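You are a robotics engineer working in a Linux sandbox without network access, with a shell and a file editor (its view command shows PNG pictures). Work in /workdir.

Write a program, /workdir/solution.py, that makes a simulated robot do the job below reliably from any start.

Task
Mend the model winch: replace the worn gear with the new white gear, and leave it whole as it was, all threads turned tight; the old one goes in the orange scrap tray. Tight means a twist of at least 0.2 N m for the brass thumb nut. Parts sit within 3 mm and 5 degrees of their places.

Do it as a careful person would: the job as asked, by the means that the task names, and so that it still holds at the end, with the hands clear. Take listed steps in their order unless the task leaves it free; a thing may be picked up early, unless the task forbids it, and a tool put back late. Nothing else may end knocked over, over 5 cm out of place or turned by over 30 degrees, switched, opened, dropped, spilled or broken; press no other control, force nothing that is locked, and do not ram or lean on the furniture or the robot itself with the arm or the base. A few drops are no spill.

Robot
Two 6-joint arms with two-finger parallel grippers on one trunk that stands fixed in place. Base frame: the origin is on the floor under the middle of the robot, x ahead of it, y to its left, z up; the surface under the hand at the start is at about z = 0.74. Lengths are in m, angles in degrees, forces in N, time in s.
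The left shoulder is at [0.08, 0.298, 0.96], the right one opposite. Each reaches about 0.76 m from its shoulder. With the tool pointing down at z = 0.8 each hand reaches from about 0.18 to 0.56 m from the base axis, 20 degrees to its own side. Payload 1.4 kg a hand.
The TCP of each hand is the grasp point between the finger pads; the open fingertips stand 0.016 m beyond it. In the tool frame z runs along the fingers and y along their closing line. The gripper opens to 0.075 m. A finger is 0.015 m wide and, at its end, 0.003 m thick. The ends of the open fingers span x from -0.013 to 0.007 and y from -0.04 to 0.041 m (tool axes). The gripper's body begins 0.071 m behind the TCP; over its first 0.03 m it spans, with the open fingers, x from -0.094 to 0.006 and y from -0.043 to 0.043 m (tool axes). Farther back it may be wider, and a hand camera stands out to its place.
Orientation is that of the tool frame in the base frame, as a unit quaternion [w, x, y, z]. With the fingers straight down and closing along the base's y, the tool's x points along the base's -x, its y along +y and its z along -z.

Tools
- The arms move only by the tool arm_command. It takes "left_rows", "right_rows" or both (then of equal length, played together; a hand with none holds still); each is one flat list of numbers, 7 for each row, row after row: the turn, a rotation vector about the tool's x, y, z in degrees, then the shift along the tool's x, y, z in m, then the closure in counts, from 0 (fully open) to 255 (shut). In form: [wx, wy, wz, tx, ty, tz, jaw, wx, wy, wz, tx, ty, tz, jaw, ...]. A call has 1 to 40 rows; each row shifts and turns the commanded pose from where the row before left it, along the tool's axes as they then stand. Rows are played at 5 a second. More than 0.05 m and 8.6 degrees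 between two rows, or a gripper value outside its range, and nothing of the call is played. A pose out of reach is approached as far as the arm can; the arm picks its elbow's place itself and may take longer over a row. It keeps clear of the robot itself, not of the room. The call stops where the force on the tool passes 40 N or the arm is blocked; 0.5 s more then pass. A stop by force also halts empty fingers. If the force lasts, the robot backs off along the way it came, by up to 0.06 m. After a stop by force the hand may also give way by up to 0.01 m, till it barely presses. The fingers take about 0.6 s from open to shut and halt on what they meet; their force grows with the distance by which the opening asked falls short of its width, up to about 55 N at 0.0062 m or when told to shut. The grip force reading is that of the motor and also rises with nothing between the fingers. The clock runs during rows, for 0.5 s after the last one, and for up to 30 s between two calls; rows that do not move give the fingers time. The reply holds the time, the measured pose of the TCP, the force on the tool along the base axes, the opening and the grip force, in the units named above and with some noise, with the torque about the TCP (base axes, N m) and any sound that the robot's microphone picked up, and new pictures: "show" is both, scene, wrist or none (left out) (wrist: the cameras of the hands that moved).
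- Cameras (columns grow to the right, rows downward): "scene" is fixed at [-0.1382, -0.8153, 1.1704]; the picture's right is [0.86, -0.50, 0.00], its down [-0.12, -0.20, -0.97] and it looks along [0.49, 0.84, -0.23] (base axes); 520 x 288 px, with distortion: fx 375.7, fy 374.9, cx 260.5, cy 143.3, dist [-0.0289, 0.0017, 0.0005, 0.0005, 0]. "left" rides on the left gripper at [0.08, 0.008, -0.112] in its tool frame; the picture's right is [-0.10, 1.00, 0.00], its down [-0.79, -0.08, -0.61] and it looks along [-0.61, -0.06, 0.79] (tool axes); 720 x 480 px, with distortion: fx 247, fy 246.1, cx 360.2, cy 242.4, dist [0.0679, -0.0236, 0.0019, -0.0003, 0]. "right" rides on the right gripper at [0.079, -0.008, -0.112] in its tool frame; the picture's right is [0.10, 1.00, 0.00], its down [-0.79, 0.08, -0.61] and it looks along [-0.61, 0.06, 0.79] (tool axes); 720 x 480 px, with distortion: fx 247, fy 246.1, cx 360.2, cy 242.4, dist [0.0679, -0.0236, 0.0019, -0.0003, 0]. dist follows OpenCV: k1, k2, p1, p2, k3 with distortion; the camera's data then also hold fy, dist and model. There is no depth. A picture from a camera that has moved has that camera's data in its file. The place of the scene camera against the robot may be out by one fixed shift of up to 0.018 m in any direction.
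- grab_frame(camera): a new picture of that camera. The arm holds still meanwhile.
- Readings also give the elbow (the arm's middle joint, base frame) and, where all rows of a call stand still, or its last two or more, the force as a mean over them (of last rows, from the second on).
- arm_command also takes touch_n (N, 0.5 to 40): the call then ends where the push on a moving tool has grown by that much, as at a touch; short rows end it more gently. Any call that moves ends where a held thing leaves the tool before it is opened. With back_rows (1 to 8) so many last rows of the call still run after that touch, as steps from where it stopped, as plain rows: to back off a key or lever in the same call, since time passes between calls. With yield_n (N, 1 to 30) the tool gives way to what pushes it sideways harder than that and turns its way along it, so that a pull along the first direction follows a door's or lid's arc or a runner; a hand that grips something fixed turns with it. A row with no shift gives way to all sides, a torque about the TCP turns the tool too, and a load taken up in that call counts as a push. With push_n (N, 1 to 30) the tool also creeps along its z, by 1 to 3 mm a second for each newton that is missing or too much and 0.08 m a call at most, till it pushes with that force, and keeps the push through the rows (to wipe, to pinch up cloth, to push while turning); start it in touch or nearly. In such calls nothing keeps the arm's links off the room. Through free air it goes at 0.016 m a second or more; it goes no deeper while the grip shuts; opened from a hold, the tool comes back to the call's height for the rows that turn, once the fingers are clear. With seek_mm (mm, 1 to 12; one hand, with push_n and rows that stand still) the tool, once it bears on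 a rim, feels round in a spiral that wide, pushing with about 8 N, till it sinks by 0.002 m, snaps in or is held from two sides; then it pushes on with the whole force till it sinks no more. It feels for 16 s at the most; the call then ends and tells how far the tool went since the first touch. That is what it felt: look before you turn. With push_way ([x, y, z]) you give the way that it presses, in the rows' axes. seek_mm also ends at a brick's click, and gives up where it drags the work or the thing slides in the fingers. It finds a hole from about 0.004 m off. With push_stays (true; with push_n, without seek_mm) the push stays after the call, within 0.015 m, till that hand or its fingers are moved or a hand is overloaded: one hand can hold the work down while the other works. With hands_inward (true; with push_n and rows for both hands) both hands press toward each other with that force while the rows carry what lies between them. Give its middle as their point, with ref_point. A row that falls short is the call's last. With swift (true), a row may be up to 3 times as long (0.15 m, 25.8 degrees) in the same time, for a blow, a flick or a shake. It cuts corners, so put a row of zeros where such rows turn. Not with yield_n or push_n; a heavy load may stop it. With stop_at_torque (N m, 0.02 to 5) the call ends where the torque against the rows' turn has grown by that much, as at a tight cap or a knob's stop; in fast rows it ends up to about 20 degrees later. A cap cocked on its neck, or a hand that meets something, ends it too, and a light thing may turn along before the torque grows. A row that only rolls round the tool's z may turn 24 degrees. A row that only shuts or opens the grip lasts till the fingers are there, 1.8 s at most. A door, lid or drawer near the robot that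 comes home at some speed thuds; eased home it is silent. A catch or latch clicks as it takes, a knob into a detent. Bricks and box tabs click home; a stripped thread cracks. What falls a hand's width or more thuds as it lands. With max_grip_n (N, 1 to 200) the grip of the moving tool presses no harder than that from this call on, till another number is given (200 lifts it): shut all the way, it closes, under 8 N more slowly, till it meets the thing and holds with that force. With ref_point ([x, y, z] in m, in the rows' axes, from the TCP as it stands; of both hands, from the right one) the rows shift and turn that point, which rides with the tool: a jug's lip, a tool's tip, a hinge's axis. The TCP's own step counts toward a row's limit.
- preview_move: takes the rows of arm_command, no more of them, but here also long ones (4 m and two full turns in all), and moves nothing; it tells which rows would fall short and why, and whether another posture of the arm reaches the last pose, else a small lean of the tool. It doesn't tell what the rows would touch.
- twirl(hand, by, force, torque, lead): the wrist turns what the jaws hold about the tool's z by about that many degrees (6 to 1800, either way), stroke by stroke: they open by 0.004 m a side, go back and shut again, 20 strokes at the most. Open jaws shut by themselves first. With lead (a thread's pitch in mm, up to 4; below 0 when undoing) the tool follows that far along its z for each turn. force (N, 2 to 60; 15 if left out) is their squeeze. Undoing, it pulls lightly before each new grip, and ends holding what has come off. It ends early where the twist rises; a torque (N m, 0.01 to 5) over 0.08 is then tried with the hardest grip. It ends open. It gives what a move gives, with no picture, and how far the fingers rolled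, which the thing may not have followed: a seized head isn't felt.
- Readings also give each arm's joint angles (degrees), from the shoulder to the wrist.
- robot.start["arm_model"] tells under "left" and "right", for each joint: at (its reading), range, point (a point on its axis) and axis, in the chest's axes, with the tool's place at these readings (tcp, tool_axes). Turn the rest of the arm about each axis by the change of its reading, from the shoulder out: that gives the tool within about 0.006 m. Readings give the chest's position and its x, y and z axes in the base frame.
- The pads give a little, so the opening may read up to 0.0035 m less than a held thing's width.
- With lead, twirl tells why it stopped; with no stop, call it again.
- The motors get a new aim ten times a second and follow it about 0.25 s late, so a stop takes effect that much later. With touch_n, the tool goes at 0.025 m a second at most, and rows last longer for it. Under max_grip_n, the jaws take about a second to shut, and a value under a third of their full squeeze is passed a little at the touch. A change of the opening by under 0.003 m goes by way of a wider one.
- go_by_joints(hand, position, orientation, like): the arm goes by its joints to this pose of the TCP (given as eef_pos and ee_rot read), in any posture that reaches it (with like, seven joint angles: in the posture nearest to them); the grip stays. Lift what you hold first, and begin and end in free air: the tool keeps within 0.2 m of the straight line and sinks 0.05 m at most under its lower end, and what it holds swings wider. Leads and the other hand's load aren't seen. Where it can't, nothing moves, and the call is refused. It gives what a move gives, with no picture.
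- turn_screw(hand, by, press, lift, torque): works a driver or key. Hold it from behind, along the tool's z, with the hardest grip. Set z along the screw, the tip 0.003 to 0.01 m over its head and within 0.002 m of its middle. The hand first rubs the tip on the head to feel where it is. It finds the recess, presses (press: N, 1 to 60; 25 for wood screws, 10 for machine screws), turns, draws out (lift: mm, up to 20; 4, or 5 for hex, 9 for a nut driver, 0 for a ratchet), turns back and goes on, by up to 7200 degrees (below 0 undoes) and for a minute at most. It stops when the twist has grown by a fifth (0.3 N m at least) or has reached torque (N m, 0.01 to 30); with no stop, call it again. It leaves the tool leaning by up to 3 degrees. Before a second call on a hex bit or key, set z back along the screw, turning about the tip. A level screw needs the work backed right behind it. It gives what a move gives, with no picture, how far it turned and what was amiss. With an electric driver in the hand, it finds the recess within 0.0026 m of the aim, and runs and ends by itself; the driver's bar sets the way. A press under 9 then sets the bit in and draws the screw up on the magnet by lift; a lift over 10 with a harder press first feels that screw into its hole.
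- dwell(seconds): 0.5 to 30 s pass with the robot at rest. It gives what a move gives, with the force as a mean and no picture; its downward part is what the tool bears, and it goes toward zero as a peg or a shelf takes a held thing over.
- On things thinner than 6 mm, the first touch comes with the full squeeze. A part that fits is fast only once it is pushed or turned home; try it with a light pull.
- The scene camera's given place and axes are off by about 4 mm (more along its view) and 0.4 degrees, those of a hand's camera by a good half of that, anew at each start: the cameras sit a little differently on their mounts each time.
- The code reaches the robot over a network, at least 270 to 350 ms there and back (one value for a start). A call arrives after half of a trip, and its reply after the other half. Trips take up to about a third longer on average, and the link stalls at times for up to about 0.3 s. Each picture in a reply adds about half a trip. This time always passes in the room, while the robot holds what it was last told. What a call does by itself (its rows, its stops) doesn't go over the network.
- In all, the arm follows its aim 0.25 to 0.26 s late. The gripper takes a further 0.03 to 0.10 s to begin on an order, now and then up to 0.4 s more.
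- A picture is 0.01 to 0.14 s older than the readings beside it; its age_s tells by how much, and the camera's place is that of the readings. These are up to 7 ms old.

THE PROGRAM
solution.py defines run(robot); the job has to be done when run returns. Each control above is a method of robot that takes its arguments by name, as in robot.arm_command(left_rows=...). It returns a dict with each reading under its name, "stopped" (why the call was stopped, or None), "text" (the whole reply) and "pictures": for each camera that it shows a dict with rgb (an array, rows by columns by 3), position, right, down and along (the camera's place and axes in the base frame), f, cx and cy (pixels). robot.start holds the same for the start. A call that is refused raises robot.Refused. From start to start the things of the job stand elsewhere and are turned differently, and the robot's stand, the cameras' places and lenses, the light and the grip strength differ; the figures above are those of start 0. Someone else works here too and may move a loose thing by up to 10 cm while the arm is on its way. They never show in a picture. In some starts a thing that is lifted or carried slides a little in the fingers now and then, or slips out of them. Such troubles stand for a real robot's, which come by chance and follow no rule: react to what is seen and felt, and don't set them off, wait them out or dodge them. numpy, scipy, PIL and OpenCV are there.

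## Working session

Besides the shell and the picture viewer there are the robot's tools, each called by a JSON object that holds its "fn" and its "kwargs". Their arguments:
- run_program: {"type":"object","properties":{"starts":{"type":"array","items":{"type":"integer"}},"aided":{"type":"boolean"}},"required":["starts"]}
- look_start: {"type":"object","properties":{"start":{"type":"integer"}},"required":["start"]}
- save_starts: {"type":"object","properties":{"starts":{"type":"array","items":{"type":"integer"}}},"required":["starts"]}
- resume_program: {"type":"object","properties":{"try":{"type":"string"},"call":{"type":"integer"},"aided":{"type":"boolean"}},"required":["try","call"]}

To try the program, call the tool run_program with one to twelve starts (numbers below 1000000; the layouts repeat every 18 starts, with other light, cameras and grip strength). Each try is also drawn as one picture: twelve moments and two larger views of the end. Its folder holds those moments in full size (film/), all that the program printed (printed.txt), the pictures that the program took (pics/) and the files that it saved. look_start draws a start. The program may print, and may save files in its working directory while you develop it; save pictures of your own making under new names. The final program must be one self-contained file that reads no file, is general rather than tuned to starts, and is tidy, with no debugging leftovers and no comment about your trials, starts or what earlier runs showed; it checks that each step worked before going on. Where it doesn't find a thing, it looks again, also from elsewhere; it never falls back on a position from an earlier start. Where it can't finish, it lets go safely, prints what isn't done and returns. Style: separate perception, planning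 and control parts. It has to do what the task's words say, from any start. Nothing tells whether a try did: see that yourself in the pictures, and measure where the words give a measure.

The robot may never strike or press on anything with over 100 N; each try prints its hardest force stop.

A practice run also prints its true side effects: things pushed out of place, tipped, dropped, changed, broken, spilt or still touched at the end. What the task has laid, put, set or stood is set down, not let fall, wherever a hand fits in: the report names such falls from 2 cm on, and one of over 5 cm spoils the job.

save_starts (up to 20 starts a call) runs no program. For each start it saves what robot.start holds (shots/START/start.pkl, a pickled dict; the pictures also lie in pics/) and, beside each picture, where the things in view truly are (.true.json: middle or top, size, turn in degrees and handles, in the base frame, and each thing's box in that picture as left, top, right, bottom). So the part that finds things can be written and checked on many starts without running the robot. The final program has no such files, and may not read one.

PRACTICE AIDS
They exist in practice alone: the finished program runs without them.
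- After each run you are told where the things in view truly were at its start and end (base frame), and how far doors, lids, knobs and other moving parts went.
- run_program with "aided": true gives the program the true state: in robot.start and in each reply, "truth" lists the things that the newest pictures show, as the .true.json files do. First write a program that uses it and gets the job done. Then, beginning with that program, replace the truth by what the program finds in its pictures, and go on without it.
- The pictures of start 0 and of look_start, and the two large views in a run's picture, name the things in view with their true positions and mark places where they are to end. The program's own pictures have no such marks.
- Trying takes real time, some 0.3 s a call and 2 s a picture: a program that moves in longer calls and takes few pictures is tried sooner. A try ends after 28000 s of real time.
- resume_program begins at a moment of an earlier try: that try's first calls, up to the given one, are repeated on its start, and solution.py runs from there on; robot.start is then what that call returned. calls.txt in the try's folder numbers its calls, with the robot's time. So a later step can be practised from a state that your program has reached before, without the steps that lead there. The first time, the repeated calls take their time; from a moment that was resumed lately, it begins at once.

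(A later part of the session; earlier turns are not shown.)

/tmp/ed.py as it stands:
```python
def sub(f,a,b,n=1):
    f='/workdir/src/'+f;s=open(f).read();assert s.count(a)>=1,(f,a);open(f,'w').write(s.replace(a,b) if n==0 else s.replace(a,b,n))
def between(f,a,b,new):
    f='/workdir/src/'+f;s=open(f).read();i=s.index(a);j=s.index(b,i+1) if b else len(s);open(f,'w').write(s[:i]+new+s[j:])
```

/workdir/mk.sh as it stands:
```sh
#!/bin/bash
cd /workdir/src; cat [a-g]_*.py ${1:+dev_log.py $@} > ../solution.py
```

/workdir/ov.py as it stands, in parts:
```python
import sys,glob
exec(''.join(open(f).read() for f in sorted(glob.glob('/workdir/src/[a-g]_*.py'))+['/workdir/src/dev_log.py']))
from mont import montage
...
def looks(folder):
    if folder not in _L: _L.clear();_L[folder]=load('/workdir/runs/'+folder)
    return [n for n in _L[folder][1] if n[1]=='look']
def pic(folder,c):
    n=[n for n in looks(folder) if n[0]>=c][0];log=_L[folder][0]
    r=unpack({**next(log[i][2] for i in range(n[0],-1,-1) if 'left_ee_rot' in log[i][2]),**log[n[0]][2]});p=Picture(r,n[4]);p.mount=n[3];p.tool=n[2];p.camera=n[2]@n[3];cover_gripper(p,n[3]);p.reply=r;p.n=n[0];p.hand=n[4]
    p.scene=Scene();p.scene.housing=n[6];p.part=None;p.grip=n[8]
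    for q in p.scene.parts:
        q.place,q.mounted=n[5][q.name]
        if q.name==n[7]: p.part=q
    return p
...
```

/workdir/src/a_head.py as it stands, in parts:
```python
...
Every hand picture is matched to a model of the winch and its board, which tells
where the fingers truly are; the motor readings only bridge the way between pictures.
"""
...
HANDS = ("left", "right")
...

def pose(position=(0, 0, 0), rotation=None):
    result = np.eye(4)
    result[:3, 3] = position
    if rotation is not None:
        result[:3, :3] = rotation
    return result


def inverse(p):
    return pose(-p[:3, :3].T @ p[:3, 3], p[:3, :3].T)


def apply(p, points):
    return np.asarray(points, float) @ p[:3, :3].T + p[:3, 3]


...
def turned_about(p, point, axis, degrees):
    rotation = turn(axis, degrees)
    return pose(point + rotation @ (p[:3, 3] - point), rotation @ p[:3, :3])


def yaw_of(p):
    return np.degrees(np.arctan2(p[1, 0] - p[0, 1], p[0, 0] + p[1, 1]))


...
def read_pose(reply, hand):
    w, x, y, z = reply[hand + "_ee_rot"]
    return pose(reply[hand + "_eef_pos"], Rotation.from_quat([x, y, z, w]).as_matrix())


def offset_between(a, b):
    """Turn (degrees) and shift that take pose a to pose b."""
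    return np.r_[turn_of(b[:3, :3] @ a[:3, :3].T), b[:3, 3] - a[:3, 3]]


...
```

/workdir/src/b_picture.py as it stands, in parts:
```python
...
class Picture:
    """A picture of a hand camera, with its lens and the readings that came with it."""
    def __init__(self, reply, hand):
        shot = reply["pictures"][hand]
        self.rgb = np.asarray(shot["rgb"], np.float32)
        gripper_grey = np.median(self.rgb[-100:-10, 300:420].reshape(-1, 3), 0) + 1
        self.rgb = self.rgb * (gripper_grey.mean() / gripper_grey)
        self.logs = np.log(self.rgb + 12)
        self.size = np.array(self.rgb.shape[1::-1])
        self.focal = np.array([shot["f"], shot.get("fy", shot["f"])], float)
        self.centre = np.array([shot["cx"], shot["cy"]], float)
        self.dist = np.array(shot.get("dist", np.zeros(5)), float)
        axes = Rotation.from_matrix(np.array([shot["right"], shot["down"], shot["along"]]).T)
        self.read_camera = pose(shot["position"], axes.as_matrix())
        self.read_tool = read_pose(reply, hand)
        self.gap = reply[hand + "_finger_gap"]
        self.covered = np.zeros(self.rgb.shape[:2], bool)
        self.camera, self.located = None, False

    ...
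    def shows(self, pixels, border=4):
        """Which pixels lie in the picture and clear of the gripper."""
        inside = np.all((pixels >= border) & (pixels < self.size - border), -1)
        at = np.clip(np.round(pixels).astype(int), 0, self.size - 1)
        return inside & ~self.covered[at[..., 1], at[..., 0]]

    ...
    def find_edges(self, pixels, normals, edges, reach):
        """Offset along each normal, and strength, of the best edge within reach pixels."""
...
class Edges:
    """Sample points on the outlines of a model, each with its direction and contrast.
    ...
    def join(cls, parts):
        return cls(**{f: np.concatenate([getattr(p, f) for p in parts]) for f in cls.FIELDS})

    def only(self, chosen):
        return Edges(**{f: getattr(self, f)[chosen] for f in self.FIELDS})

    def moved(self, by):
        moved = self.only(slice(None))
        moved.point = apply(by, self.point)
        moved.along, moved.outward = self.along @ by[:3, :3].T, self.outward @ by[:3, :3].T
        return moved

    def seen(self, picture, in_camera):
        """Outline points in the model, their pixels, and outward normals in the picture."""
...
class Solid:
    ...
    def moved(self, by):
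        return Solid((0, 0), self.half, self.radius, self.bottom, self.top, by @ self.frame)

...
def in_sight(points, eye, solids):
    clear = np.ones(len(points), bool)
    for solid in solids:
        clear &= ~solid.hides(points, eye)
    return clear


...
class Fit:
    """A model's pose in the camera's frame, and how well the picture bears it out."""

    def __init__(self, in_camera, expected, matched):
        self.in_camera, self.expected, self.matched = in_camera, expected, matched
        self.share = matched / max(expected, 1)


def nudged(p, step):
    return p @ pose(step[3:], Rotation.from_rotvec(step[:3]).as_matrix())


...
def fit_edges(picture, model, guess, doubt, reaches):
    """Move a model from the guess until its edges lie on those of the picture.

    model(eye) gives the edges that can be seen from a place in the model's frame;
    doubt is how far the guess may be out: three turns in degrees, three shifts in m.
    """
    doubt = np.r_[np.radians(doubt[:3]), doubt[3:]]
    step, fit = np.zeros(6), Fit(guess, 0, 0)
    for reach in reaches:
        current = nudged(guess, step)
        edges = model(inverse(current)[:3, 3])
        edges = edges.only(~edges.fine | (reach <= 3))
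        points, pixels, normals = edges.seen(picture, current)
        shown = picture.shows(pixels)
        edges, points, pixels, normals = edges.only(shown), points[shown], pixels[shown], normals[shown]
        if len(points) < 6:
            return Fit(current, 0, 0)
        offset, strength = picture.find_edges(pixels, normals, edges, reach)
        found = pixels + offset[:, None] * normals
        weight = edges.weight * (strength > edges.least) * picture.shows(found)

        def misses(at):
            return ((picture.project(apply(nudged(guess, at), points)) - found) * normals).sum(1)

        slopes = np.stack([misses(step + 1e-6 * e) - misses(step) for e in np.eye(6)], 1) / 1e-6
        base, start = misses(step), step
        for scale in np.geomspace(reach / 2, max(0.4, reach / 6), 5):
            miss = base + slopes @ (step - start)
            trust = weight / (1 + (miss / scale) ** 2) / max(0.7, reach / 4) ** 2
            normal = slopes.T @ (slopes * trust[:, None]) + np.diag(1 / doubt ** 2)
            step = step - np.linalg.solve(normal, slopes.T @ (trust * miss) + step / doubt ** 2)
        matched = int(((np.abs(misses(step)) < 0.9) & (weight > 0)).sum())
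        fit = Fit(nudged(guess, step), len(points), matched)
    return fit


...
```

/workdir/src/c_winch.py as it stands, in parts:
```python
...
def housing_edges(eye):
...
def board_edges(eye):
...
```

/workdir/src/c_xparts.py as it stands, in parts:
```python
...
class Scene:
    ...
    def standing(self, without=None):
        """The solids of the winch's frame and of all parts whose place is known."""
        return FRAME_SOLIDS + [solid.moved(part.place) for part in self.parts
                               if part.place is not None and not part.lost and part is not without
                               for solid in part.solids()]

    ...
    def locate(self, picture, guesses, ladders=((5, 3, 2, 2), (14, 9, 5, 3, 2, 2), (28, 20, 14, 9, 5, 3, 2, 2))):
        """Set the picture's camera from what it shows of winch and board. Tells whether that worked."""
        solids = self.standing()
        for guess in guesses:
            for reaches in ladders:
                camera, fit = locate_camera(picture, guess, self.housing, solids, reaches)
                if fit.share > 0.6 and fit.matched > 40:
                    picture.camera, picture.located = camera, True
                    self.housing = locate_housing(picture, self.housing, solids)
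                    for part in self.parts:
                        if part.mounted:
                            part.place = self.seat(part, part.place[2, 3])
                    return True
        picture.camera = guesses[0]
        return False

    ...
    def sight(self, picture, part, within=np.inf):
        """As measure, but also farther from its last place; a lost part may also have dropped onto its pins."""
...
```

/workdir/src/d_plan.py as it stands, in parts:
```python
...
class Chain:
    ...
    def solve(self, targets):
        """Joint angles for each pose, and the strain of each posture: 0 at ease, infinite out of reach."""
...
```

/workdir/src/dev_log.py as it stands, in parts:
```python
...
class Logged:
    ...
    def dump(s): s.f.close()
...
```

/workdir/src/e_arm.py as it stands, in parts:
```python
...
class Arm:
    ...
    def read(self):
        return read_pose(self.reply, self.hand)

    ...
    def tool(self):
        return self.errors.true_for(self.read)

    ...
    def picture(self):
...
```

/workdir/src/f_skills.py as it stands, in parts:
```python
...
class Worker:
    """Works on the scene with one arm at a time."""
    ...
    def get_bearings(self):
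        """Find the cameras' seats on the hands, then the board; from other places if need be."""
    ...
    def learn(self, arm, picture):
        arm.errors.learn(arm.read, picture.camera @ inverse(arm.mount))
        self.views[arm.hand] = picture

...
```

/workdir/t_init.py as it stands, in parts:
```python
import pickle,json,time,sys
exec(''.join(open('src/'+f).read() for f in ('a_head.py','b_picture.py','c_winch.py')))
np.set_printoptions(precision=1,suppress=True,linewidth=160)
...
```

```bash
cd /workdir; cat > /tmp/re.py <<'E'
import sys,pickle,json,glob,numpy as np
exec(''.join(open(f).read() for f in sorted(glob.glob('/workdir/src/[a-g]_*.py'))))
np.set_printoptions(precision=1,suppress=True,linewidth=200)
class R:
    class Refused(Exception): pass
def setup(start):
    r=R(); r.start=pickle.load(open('/workdir/shots/%d/start.pkl'%start,'rb'))
    w=Worker(r); w.get_bearings(); return w
def load(w,folder,n,hand,gap):
    arm=w.arms[HANDS.index(hand)];p0=Picture(arm.robot.start,hand);nom=inverse(p0.read_camera)@p0.read_tool
    f='/workdir/runs/%s/pics/%03d_%s'%(folder,n,hand);d=json.load(open(f+'.json'));d['rgb']=cv2.imread(f+'.png')[...,::-1]
    cam=pose(d['position'],Rotation.from_matrix(np.array([d['right'],d['down'],d['along']]).T).as_matrix());t=cam@nom
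    x,y,z,ww=Rotation.from_matrix(t[:3,:3]).as_quat()
    arm.reply={'pictures':{hand:d},hand+'_ee_rot':[ww,x,y,z],hand+'_eef_pos':t[:3,3],hand+'_finger_gap':gap}
    return arm
def draw(p,scene,name):
    eye=p.camera[:3,3];e=Edges.join([housing_edges(eye).moved(scene.housing),board_edges(eye)]);e=e.only(in_sight(e.point,eye,scene.standing()))
    pts,px,nm=e.seen(p,inverse(p.camera));sh=p.shows(px);off,st=p.find_edges(px,nm,e,2)
    im=cv2.resize(np.clip(p.rgb,0,255).astype(np.uint8)[...,::-1],None,fx=2,fy=2)
    for q,o,t,l,v in zip(px,off,st,e.least,sh):
        if v: cv2.circle(im,tuple((2*q+.5).astype(int).tolist()),2,(0,255,0) if t>l and abs(o)<.9 else (0,0,255),-1)
    cv2.imwrite(name,im[:800])
E
mv /tmp/re.py /tmp/rp.py; cat > /tmp/r1.py <<'E'
exec(open('/tmp/rp.py').read())
w=setup(45678);s=w.scene
for n in s.nuts: n.place=None;n.mounted=False
s.bar.place=None;s.bar.mounted=False
_lc=locate_camera
def locate_camera(p,g,h,so,re):
    c,f=_lc(p,g,h,so,re);print('    ladder',re[0],f.matched,f.expected,offset_between(g,c)*[1,1,1,1e3,1e3,1e3]);return c,f
for n in (206,220,222,225,226,229,231,236):
    arm=load(w,'026_start45678',n,'left',.027 if n>210 else .047);p=arm.picture();e=arm.tool
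    s.locate(p,[e@arm.mount]);t=p.camera@inverse(arm.mount)
    if p.located: w.learn(arm,p)
    print(n,p.located,t[:3,3]*1e3,'housing',s.housing[:3,3]*1e3,yaw_of(s.housing));draw(p,s,'/tmp/o%d.png'%n)
    if n>=222: print('   nut',s.sight(p,s.nuts[0]),s.nuts[0].place[:3,3]*1e3)
E
python3 /tmp/r1.py
```

```text
    ladder 5 225 276 [-1.3 -0.2 -0.3  0.6 -3.1 -4.5]
206 True [ -2.2   1.7 110.7] housing [-0.7  0.2  0. ] 0.10641339530299254
    ladder 5 204 257 [-0.2 -0.2  0.   0.4  0.2  0.1]
220 True [ -0.2   0.7 110.3] housing [-0.6  0.3  0. ] 0.1948613850897883
    ladder 5 65 92 [ 1.3  0.2  0.  -0.8 -2.3  2.7]
222 True [-93.5 164.5  91.6] housing [-0.6  0.3  0. ] 0.1948613850897883
   nut True [-35.1 125.    0. ]
    ladder 5 37 50 [ 0.1 -0.   0.2  0.  -0.2  0.2]
    ladder 14 37 50 [ 0.1 -0.   0.2  0.  -0.2  0.2]
    ladder 28 37 50 [ 0.1 -0.   0.2  0.  -0.2  0.2]
225 False [-92.7 162.   40.4] housing [-0.6  0.3  0. ] 0.1948613850897883
   nut True [-35.4 123.9   0. ]
    ladder 5 37 50 [ 0.1 -0.   0.1 -0.  -0.2  0.3]
    ladder 14 37 50 [ 0.1 -0.   0.1 -0.  -0.2  0.3]
    ladder 28 37 50 [ 0.1 -0.   0.1  0.  -0.2  0.3]
226 False [-92.7 162.   40.3] housing [-0.6  0.3  0. ] 0.1948613850897883
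   nut True [-35.4 123.9   0. ]
    ladder 5 36 36 [ 0.2 -0.   0.  -0.  -0.4  0.5]
    ladder 14 36 36 [ 0.2 -0.   0.  -0.  -0.4  0.5]
    ladder 28 36 36 [ 0.2 -0.   0.  -0.  -0.4  0.5]
229 False [-91.8 170.4  39.5] housing [-0.6  0.3  0. ] 0.1948613850897883
   nut True [-35.2 123.8   0. ]
    ladder 5 62 87 [ 0.1 -0.1  0.2  0.  -0.2  0.2]
231 True [-90.9 164.1  75.5] housing [-0.6  0.3  0. ] 0.1948613850897883
   nut True [-35.1 123.7   0. ]
    ladder 5 37 37 [ 0.1  0.1 -0.2 -0.  -0.2  0.2]
    ladder 14 37 37 [ 0.1  0.1 -0.2 -0.  -0.2  0.2]
    ladder 28 37 37 [ 0.1  0.1 -0.2 -0.  -0.2  0.2]
236 False [-90.9 169.7  39.9] housing [-0.6  0.3  0. ] 0.1948613850897883
   nut True [-34.4 124.1   0. ]
```

```bash
cd /workdir; cat > /tmp/r2.py <<'E'
exec(open('/tmp/rp.py').read())
w=setup(45678);s=w.scene
for n in s.nuts: n.place=None;n.mounted=False
s.bar.place=None;s.bar.mounted=False
for n in (206,220,222,225):
    arm=load(w,'026_start45678',n,'left',.027 if n>210 else .047);p=arm.picture();e=arm.tool
    if n==225:
        wrist=apply(e,arm.chain.wrist)
        for k,g in enumerate([e]+[turned_about(e,wrist,a,4) for a in (X,-X,Y,-Y)]):
            for re in ((5, 3, 2, 2), (14, 9, 5, 3, 2, 2), (28, 20, 14, 9, 5, 3, 2, 2)):
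                c,f=locate_camera(p,g@arm.mount,s.housing,s.standing(),re);print(k,re[0],f.matched,f.expected,offset_between(e,c@inverse(arm.mount))*[1,1,1,1e3,1e3,1e3])
                if f.matched>40: p.camera=c;draw(p,s,'/tmp/false.png')
    s.locate(p,[e@arm.mount])
    if p.located: w.learn(arm,p)
    if n==222: s.sight(p,s.nuts[0])
    draw(p,s,'/tmp/o%d.png'%n)
E
python3 /tmp/r2.py; python3 -c "
import cv2,numpy as np,os
a=[cv2.imread(f)[100:,200:1200] for f in ('/tmp/o225.png','/tmp/false.png') if os.path.exists(f)]
cv2.imwrite('/tmp/v.png',np.hstack(a))"
```

```text
0 5 37 50 [ 0.1 -0.   0.2  0.3  0.   0. ]
0 14 37 50 [ 0.1 -0.   0.2  0.3  0.   0. ]
0 28 37 50 [ 0.1 -0.   0.2  0.3  0.   0. ]
1 5 36 36 [0.2 0.2 0.1 0.9 8.2 0.4]
1 14 36 36 [0.1 0.2 0.1 0.9 8.2 0.4]
1 28 36 36 [0.1 0.2 0.1 0.9 8.2 0.4]
2 5 40 60 [ -0.   -0.4   0.1  -0.6 -11.1  -0.5]
2 14 40 57 [ 0.1 -0.2  0.1 -0.2 -4.8 -0.2]
2 28 39 57 [ 0.1  0.   0.1  0.5 -5.1  0.2]
3 5 0 40 [ 0.   4.   0.  -9.1  0.   0.3]
3 14 0 40 [ 0.   4.   0.  -9.1  0.   0.3]
3 28 37 50 [ 0.1 -0.   0.2  0.4 -0.1  0.1]
4 5 0 58 [ 0.  -4.  -0.   9.1  0.   0.4]
4 14 0 58 [ 0.  -4.  -0.   9.1  0.   0.4]
4 28 37 50 [ 0.1 -0.1  0.2  0.3  0.1 -0. ]
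```

View /tmp/v.png

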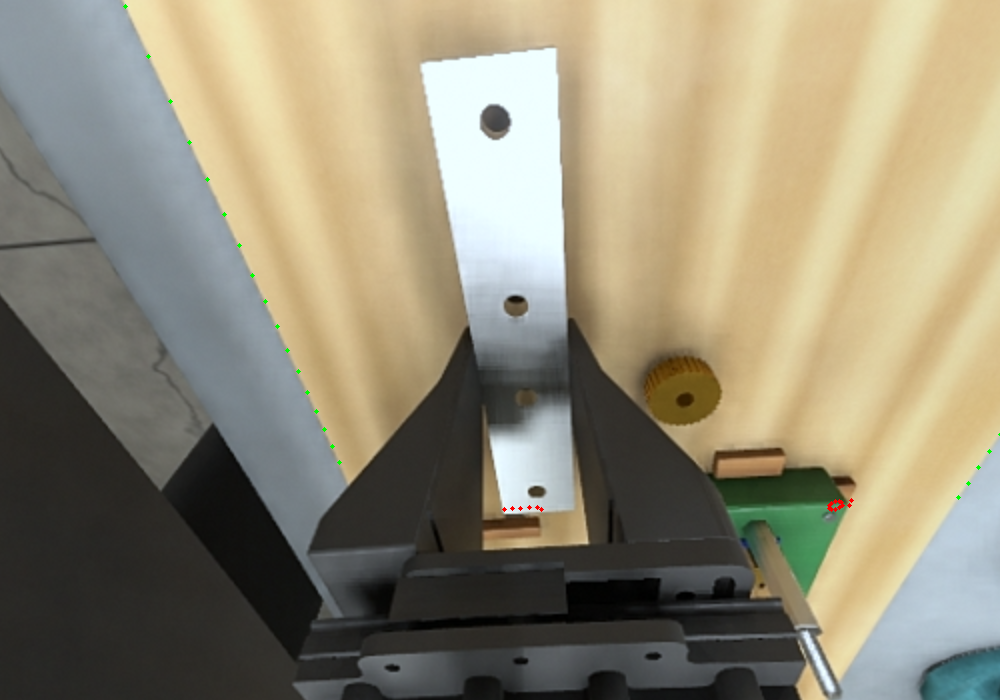

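```bash
cd /workdir; python3 - <<'E'
import sys; sys.path.insert(0,'/tmp')
from ed import *
sub('b_picture.py','''    """A model's pose in the camera's frame, and how well the picture bears it out."""

    def __init__(self, in_camera, expected, matched):
        self.in_camera, self.expected, self.matched = in_camera, expected, matched
        self.share = matched / max(expected, 1)
''','''    """A model's pose in the camera's frame, and how well the picture bears it out.

    share is the part of its edges that match; firmness is that part for the way of moving it that is borne out least.
    """

    def __init__(self, in_camera, expected=0, matched=0, firmness=0.0):
        self.in_camera, self.matched, self.firmness = in_camera, matched, firmness
        self.share = matched / max(expected, 1)
        self.expected = expected
''')
sub('b_picture.py','np.zeros(6), Fit(guess, 0, 0)','np.zeros(6), Fit(guess)')
sub('b_picture.py','return Fit(current, 0, 0)','return Fit(current)')
sub('b_picture.py','''        matched = int(((np.abs(misses(step)) < 0.9) & (weight > 0)).sum())
        fit = Fit(nudged(guess, step), len(points), matched)
''','''        matched = (np.abs(misses(step)) < 0.9) & (weight > 0)
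        of_all, of_matched = (rows.T @ rows + np.diag(1 / doubt ** 2) for rows in (slopes, slopes[matched]))
        firmness = np.linalg.eigvals(np.linalg.solve(of_all, of_matched)).real.min()
        fit = Fit(nudged(guess, step), len(points), int(matched.sum()), firmness)
''')
E
cat > /tmp/firm.py <<'E'
import sys,os;os.chdir('/workdir');sys.path.insert(0,'/workdir')
exec(open('/workdir/ov.py').read())
out=[]
for folder in sys.argv[2:]:
    for n in looks(folder):
        p=pic(folder,n[0]);s=p.scene;so=s.standing();row=[folder,n[0],p.tool[:3,3]*1e3]
        c,f=locate_camera(p,p.camera,s.housing,so,(5,3,2,2));row.append((f.matched,f.expected,f.firmness,offset_between(p.tool,c@inverse(p.mount))))
        if f.firmness<.35 or f.matched<90:
            for re in ((14, 9, 5, 3, 2, 2), (28, 20, 14, 9, 5, 3, 2, 2)):
                c,f=locate_camera(p,p.camera,s.housing,so,re);row.append((f.matched,f.expected,f.firmness,offset_between(p.tool,c@inverse(p.mount))))
        out.append(row)
_pk.dump(out,open(sys.argv[1],'wb'))
E
export OMP_NUM_THREADS=1 OPENBLAS_NUM_THREADS=1
(time python3 /tmp/firm.py /tmp/f1.pkl 022_start5{4,5,6,7,8,9}) 2>&1 | tail -4 &
python3 /tmp/firm.py /tmp/f2.pkl 022_start6{0,1,2,3,4,5}; wait
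cat > /tmp/fs.py <<'E'
import pickle,numpy as np
np.set_printoptions(precision=1,suppress=True,linewidth=200)
R=pickle.load(open('/tmp/f1.pkl','rb'))+pickle.load(open('/tmp/f2.pkl','rb'))
F=np.array([r[3][:3] for r in R]);print(len(R),'firm pct',np.round(np.percentile(F[:,2],[0,.5,1,2,5,10,50]),2).tolist(),'matched pct',np.percentile(F[:,0],[0,.5,1,2,5,10,50]))
for r in R:
    if r[3][2]<.2 or r[3][0]<60: print(r[0][-2:],r[1],r[2],' | '.join('%d/%d f%.2f d%.1f'%(*x[:3],np.linalg.norm(x[3][3:])*1e3) for x in r[3:]))
E
python3 /tmp/fs.py | head -90
```

```text
real	2m14.594s
user	2m6.854s
sys	0m1.691s
2733 firm pct [0.0, 0.03, 0.07, 0.18, 0.29, 0.38, 0.71] matched pct [  2.   20.   25.3  31.   56.   75.  153. ]
55 49 [ 0.3 63.3 97.8] 84/139 f0.17 d0.1 | 84/139 f0.17 d0.1 | 85/139 f0.17 d0.1
55 176 [-89.9 -93.2 102.7] 88/133 f0.15 d0.1 | 89/133 f0.13 d0.1 | 90/133 f0.15 d0.0
55 179 [-91.4 -92.8  42. ] 70/101 f0.18 d0.2 | 67/101 f0.14 d0.1 | 66/101 f0.14 d0.7
55 179 [-91.4 -92.8  42. ] 70/101 f0.18 d0.2 | 67/101 f0.14 d0.1 | 66/101 f0.14 d0.7
55 183 [-93.6 -94.2  36.3] 69/99 f0.18 d0.1 | 71/100 f0.19 d0.0 | 66/100 f0.18 d0.1
55 204 [-90.1 169.   38.9] 15/40 f0.03 d0.5 | 15/40 f0.01 d0.6 | 15/40 f0.00 d0.6
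55 204 [-90.1 169.   38.9] 15/40 f0.03 d0.5 | 15/40 f0.01 d0.6 | 15/40 f0.00 d0.6
55 205 [-89.4 169.6  17. ] 20/28 f0.12 d0.9 | 20/28 f0.11 d1.0 | 20/28 f0.11 d0.9
55 206 [-89.4 169.1  16.9] 19/28 f0.12 d1.0 | 19/28 f0.11 d1.0 | 19/28 f0.11 d1.0
55 207 [-89.4 168.9  17. ] 21/27 f0.24 d0.9 | 21/27 f0.23 d0.9 | 21/27 f0.23 d0.9
55 208 [-89.4 169.1  16.9] 20/28 f0.12 d1.0 | 20/28 f0.11 d1.0 | 20/28 f0.11 d1.0
55 211 [-91.5 168.6  36.3] 18/33 f0.05 d0.2 | 18/33 f0.03 d0.2 | 18/33 f0.01 d0.2
55 233 [-105.4 -160.3   27.6] 48/88 f0.19 d0.4 | 46/88 f0.13 d0.6 | 42/89 f0.11 d1.1
55 308 [-104.3 -226.3   81.8] 33/51 f0.07 d0.9 | 33/50 f0.05 d1.2 | 40/80 f0.01 d26.2
55 311 [-101.5 -226.8   64.7] 24/40 f0.02 d1.3 | 24/41 f0.00 d1.2 | 32/77 f0.00 d21.3
55 315 [-100.2 -226.3   63.9] 25/41 f0.01 d1.3 | 25/41 f0.00 d1.2 | 36/74 f0.01 d20.8
55 318 [-100.7 -224.7   28.1] 20/33 f0.01 d0.9 | 20/33 f0.00 d0.8 | 20/33 f0.00 d0.8
55 321 [-100.1 -225.7   27. ] 21/33 f0.01 d0.6 | 21/33 f0.00 d0.6 | 21/33 f0.00 d0.6
55 323 [-101.2 -226.1   24.5] 17/31 f0.01 d0.1 | 20/33 f0.01 d9.9 | 20/34 f0.00 d10.0
55 326 [-101.9 -225.3   36.7] 19/33 f0.03 d0.7 | 21/33 f0.01 d1.0 | 21/33 f0.00 d1.5
55 337 [ -1.2 -10.3  96.9] 228/261 f0.14 d0.0 | 228/261 f0.14 d0.0 | 228/261 f0.14 d0.0
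55 350 [-91.3 169.9  64.7] 59/78 f0.17 d0.1 | 59/78 f0.14 d0.2 | 59/78 f0.13 d0.2
55 353 [-89.4 170.3  30.7] 19/30 f0.11 d0.6 | 19/30 f0.09 d0.6 | 19/30 f0.09 d0.6
55 360 [-90.7 169.7  17.1] 16/26 f0.07 d0.7 | 16/26 f0.05 d0.7 | 16/26 f0.05 d0.7
55 362 [-89.  170.1  17. ] 18/28 f0.08 d0.8 | 17/28 f0.07 d0.8 | 18/28 f0.07 d0.8
55 365 [-88.7 169.6  31.3] 23/33 f0.13 d0.4 | 23/33 f0.12 d0.4 | 23/33 f0.11 d0.4
55 373 [ -0.4   1.1 106.1] 192/233 f0.20 d0.0 | 192/233 f0.19 d0.0 | 192/233 f0.19 d0.0
55 374 [  0.5   1.1 106.4] 192/233 f0.20 d0.1 | 192/233 f0.19 d0.1 | 192/233 f0.18 d0.1
55 375 [  0.3   1.3 105.9] 195/234 f0.19 d0.0 | 195/234 f0.18 d0.1 | 195/234 f0.18 d0.1
55 392 [-36.  128.5  20. ] 59/72 f0.54 d0.0 | 59/72 f0.52 d0.0 | 59/72 f0.52 d0.0
55 394 [-36.4 128.3  18.5] 54/73 f0.52 d0.0 | 54/73 f0.50 d0.0 | 54/73 f0.50 d0.0
55 595 [ -14.  -170.2   94.4] 48/65 f0.20 d0.5 | 52/64 f0.20 d2.6 | 53/66 f0.16 d3.8
55 597 [ -18.  -174.9   95.4] 55/66 f0.42 d0.3 | 55/65 f0.26 d0.8 | 55/65 f0.24 d0.9
56 5 [ -22.7 -169.6   93.9] 51/65 f0.39 d2.9 | 53/67 f0.23 d5.3 | 55/67 f0.23 d6.4
56 46 [ 0.2 62.3 99.2] 86/129 f0.19 d0.0 | 84/130 f0.15 d0.1 | 84/128 f0.16 d0.1
56 60 [  0.3  63.  100.7] 79/132 f0.05 d0.1 | 42/135 f0.02 d5.5 | 38/138 f0.03 d11.1
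56 184 [-90.5   3.3  41.1] 100/113 f0.16 d0.0 | 100/113 f0.12 d0.0 | 100/113 f0.12 d0.0
56 184 [-90.5   3.3  41.1] 100/113 f0.16 d0.0 | 100/113 f0.12 d0.0 | 100/113 f0.12 d0.0
56 185 [-89.8   2.3  17.6] 97/127 f0.18 d0.0 | 97/127 f0.17 d0.0 | 97/127 f0.16 d0.0
56 208 [-90.1 169.7  40. ] 30/36 f0.46 d0.6 | 30/36 f0.45 d0.6 | 30/36 f0.45 d0.6
56 208 [-90.1 169.7  40. ] 30/36 f0.46 d0.6 | 30/36 f0.45 d0.6 | 30/36 f0.45 d0.6
56 209 [-89.  169.8  17.1] 20/28 f0.11 d0.6 | 20/28 f0.10 d0.6 | 20/28 f0.10 d0.6
56 212 [-87.9 171.4  34.2] 26/32 f0.35 d0.7 | 26/32 f0.33 d0.7 | 26/32 f0.33 d0.7
56 232 [-124.8 -189.6   81.3] 52/74 f0.36 d0.1 | 53/74 f0.40 d0.2 | 53/74 f0.39 d0.1
56 236 [-118.6 -192.8   49.3] 53/74 f0.35 d0.0 | 34/75 f0.07 d2.4 | 34/75 f0.07 d2.4
56 236 [-118.6 -192.8   49.3] 53/74 f0.35 d0.0 | 34/75 f0.07 d2.4 | 34/75 f0.07 d2.4
56 237 [-118.8 -192.8   26.9] 50/56 f0.53 d0.0 | 49/56 f0.52 d0.0 | 48/56 f0.52 d0.0
56 257 [  -5.9 -156.4   97.8] 41/54 f0.07 d1.0 | 40/52 f0.06 d1.7 | 40/52 f0.06 d1.8
56 262 [  -7.2 -160.4   56.1] 47/59 f0.23 d0.1 | 47/59 f0.21 d0.1 | 47/59 f0.20 d0.1
56 262 [  -7.2 -160.4   56.1] 47/59 f0.23 d0.1 | 47/59 f0.21 d0.1 | 47/59 f0.20 d0.1
56 263 [  -5.  -161.7   34.2] 42/55 f0.01 d0.0 | 43/55 f0.01 d0.0 | 43/55 f0.01 d0.0
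56 266 [  -5.5 -161.7   52.7] 43/54 f0.18 d0.1 | 43/54 f0.16 d0.2 | 43/54 f0.15 d0.2
56 311 [-121.1 -190.4   27.6] 48/55 f0.51 d0.0 | 47/55 f0.42 d0.0 | 45/55 f0.42 d0.2
56 313 [-120.9 -189.9   26.3] 48/53 f0.52 d0.0 | 46/53 f0.51 d0.0 | 45/54 f0.43 d0.1
56 343 [-87.7 169.2  30.9] 26/32 f0.34 d0.5 | 26/32 f0.33 d0.5 | 26/32 f0.33 d0.5
56 346 [-88.4 169.1  18.4] 23/28 f0.34 d0.2 | 23/28 f0.32 d0.2 | 23/28 f0.32 d0.2
56 348 [-88.6 170.1  17.3] 26/28 f0.50 d0.3 | 25/28 f0.34 d0.3 | 25/28 f0.34 d0.3
56 351 [-87.8 170.3  30.5] 25/32 f0.36 d0.2 | 26/32 f0.35 d0.2 | 26/32 f0.34 d0.2
56 359 [ -1.3   3.  108.3] 140/188 f0.17 d0.3 | 140/188 f0.15 d0.3 | 140/188 f0.14 d0.3
56 363 [-1.1  2.9 99.7] 168/214 f0.19 d0.0 | 169/214 f0.18 d0.0 | 169/214 f0.18 d0.0
56 463 [-89.8   3.1  86.2] 110/146 f0.17 d0.0 | 110/146 f0.16 d0.0 | 110/146 f0.16 d0.0
56 574 [ -10.6 -161.3   93.6] 44/50 f0.43 d0.1 | 44/50 f0.27 d0.3 | 44/50 f0.22 d0.3
56 576 [  -7.2 -163.6   98.7] 41/46 f0.29 d0.0 | 41/46 f0.24 d0.0 | 41/46 f0.24 d0.0
57 236 [ -23.6 -168.2   32.6] 59/71 f0.53 d0.0 | 59/71 f0.52 d0.0 | 59/71 f0.52 d0.0
57 242 [-152.8 -154.8   64.4] 70/94 f0.19 d0.1 | 70/94 f0.17 d0.1 | 70/94 f0.17 d0.1
57 245 [-154.3 -156.6   45.2] 57/85 f0.31 d0.3 | 58/85 f0.27 d0.2 | 56/85 f0.25 d0.3
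57 252 [-155.4 -156.6   26.1] 53/71 f0.14 d0.1 | 54/70 f0.26 d0.2 | 36/72 f0.05 d10.6
57 255 [-153.9 -158.    29. ] 54/72 f0.40 d0.2 | 53/74 f0.32 d0.5 | 39/73 f0.04 d2.9
57 257 [-152.7 -159.1   31. ] 59/76 f0.48 d0.1 | 60/76 f0.38 d0.2 | 60/76 f0.48 d0.1
57 260 [-153.  -159.2   43.1] 57/82 f0.52 d0.1 | 56/83 f0.41 d0.9 | 57/82 f0.52 d0.2
57 294 [-126.8  134.6   27.6] 66/86 f0.14 d0.2 | 64/86 f0.13 d0.3 | 65/86 f0.13 d0.3
58 116 [ -1.2 -49.2 129.1] 156/179 f0.16 d0.1 | 156/179 f0.16 d0.1 | 156/179 f0.15 d0.1
58 309 [ -1.   -8.3 120.7] 202/215 f0.05 d0.1 | 202/215 f0.05 d0.1 | 202/215 f0.05 d0.1
58 361 [  12.6 -203.5   84.4] 25/32 f0.19 d0.3 | 22/32 f0.05 d0.4 | 22/32 f0.05 d0.4
58 365 [  10.4 -205.9   54.8] 14/31 f0.01 d0.8 | 15/31 f0.02 d5.8 | 14/31 f0.02 d4.7
58 365 [  10.4 -205.9   54.8] 14/31 f0.01 d0.8 | 15/31 f0.02 d5.8 | 14/31 f0.02 d4.7
58 366 [   9.5 -205.    31. ] 2/21 f0.00 d0.8 | 2/21 f0.00 d0.4 | 2/21 f0.00 d0.1
58 369 [   9.9 -202.3   49.7] 11/22 f0.03 d1.0 | 18/30 f0.03 d1.0 | 17/29 f0.02 d1.6
58 386 [ -4.7  22.8 135.7] 200/218 f0.12 d0.1 | 199/218 f0.00 d0.1 | 200/220 f0.00 d0.1
58 410 [-142.4 -133.2   71.2] 108/128 f0.14 d0.0 | 108/128 f0.13 d0.0 | 108/128 f0.13 d0.0
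59 174 [-89.9 168.2  44.2] 50/51 f0.88 d0.2 | 50/51 f0.88 d0.2 | 50/51 f0.88 d0.2
59 174 [-89.9 168.2  44.2] 50/51 f0.88 d0.2 | 50/51 f0.88 d0.2 | 50/51 f0.88 d0.2
59 175 [-89.7 165.6  20.3] 29/29 f1.00 d0.7 | 29/29 f1.00 d0.8 | 29/29 f1.00 d0.8
59 176 [-89.2 166.9  19.3] 29/29 f1.00 d0.7 | 29/29 f1.00 d0.7 | 29/29 f1.00 d0.7
59 179 [-91.3 167.7  38.9] 33/33 f1.00 d0.8 | 33/33 f1.00 d0.8 | 33/33 f1.00 d0.8
59 220 [ 0.2 11.  56.4] 182/226 f0.19 d0.0 | 182/226 f0.19 d0.0 | 182/226 f0.19 d0.0
59 226 [ 0.1 10.7 53.4] 182/225 f0.20 d0.0 | 181/225 f0.20 d0.0 | 181/225 f0.20 d0.0
59 324 [-89.4 166.5  30.6] 30/30 f1.00 d0.3 | 30/30 f1.00 d0.3 | 30/30 f1.00 d0.3
59 327 [-90.1 166.8  17.6] 25/25 f1.00 d0.2 | 25/25 f1.00 d0.2 | 25/25 f1.00 d0.2
```

```bash
cd /workdir; cp old/src_025/b_picture.py src/b_picture.py; python3 - <<'E'
import sys; sys.path.insert(0,'/tmp')
from ed import *
sub('c_xparts.py','''        """Set the picture's camera from what it shows of winch and board. Tells whether that worked."""
        solids = self.standing()
        for guess in guesses:
            for reaches in ladders:
                camera, fit = locate_camera(picture, guess, self.housing, solids, reaches)
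                if fit.share > 0.6 and fit.matched > 40:
''','''        """Set the picture's camera from what it shows of winch and board. Tells whether that worked.

        Few edges may leave a direction free, so only the first guess may be borne out by few.
        """
        solids = self.standing()
        for guess in guesses:
            for reaches in ladders:
                camera, fit = locate_camera(picture, guess, self.housing, solids, reaches)
                if fit.share > 0.6 and fit.matched > (40 if guess is guesses[0] else 70):
''')
E
./mk.sh; diff solution.py old/solution_025.py
grep -h " look " runs/022_*/trace.txt runs/020_*/trace.txt | python3 -c "
import sys,re
rows=[]
for l in sys.stdin:
    m=re.search(r'fit (\d+)/(\d+) (UNLOCATED)? ?jump ([\d.]+)mm ([\d.]+)d',l)
    if m and not m[3] and int(m[1])<=70: rows.append((float(m[4]),float(m[5]),l.strip()[:150]))
print(len(rows),'located with <=70 edges; largest jumps:')
for r in sorted(rows)[::-1][:14]: print(r[2])
"
```

```text
808,811c808
<         """Set the picture's camera from what it shows of winch and board. Tells whether that worked.
< 
<         Few edges may leave a direction free, so only the first guess may be borne out by few.
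<         """
---
>         """Set the picture's camera from what it shows of winch and board. Tells whether that worked."""
816c813
<                 if fit.share > 0.6 and fit.matched > (40 if guess is guesses[0] else 70):
---
>                 if fit.share > 0.6 and fit.matched > 40:
300 located with <=70 edges; largest jumps:
5 17s   look l (-29.1 -143.5 133.7) y-35 t29 gap 75.0 F[1.1, -1.2, 0.4] M-0.03 fit 70/70  jump 14.2mm 2.5d
3 11s   look l (50.3 -33.5 134.4) y-19 t29 gap 75.2 F[-0.6, -0.1, -0.3] M0.00 fit 62/67  jump 11.4mm 1.5d
4 17s   look l (-9.7 -182.9 97.4) y-37 t15 gap 74.9 F[-1.2, 0.3, -0.5] M-0.03 fit 66/66  jump 8.7mm 2.2d
5 16s   look l (-22.7 -169.6 93.9) y-38 t29 gap 74.9 F[0.6, -0.7, -0.1] M-0.01 fit 45/64  jump 6.8mm 1.4d
5 16s   look l (-25.9 -168.4 93.0) y-38 t29 gap 75.0 F[0.9, 0.0, 0.6] M0.02 fit 60/69  jump 6.8mm 1.1d
3 14s   look l (-20.2 -176.0 99.9) y-38 t30 gap 75.2 F[1.0, -0.6, 0.4] M0.02 fit 50/59  jump 6.4mm 1.3d
3 13s   look l (-42.8 -150.0 109.5) y-38 t15 gap 74.9 F[0.5, -0.3, 0.7] M-0.02 fit 60/65  jump 5.9mm 0.6d
4 15s   look l (-47.5 -169.8 95.9) y-40 t15 gap 75.2 F[-2.9, 1.8, -0.5] M0.02 fit 64/66  jump 5.4mm 0.6d
4 16s   look l (-29.5 -168.2 99.8) y-35 t15 gap 75.1 F[-0.9, 0.2, -0.2] M0.02 fit 69/72  jump 4.6mm 0.8d
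257 536s   look l (-5.9 -156.4 97.8) y-57 t24 gap 15.8 F[2.1, -1.1, 0.3] M0.01 fit 42/55  jump 4.6mm 0.7d worn g (-2.1 -163.4 68.6) y22.9 t0.9  48/73 
4 15s   look l (-43.6 -192.9 97.7) y-39 t14 gap 75.1 F[-0.5, -0.4, 0.6] M0.05 fit 61/74  jump 4.4mm 0.7d
310 601s   look l (-6.7 -160.2 100.5) y-56 t24 gap 16.0 F[-0.2, -0.3, 1.1] M-0.01 fit 52/54  jump 3.9mm 0.6d worn g (-3.7 -165.8 70.0) y23.5 t0.6 true
5 17s   look l (11.6 -178.2 101.8) y-46 t14 gap 75.1 F[-1.8, 0.8, 0.8] M0.00 fit 60/64  jump 2.9mm 0.8d
2 8s   look l (70.4 -39.2 127.0) y-29 t30 gap 74.9 F[-0.8, 0.3, 0.4] M0.01 fit 50/55  jump 2.8mm 0.9d
```

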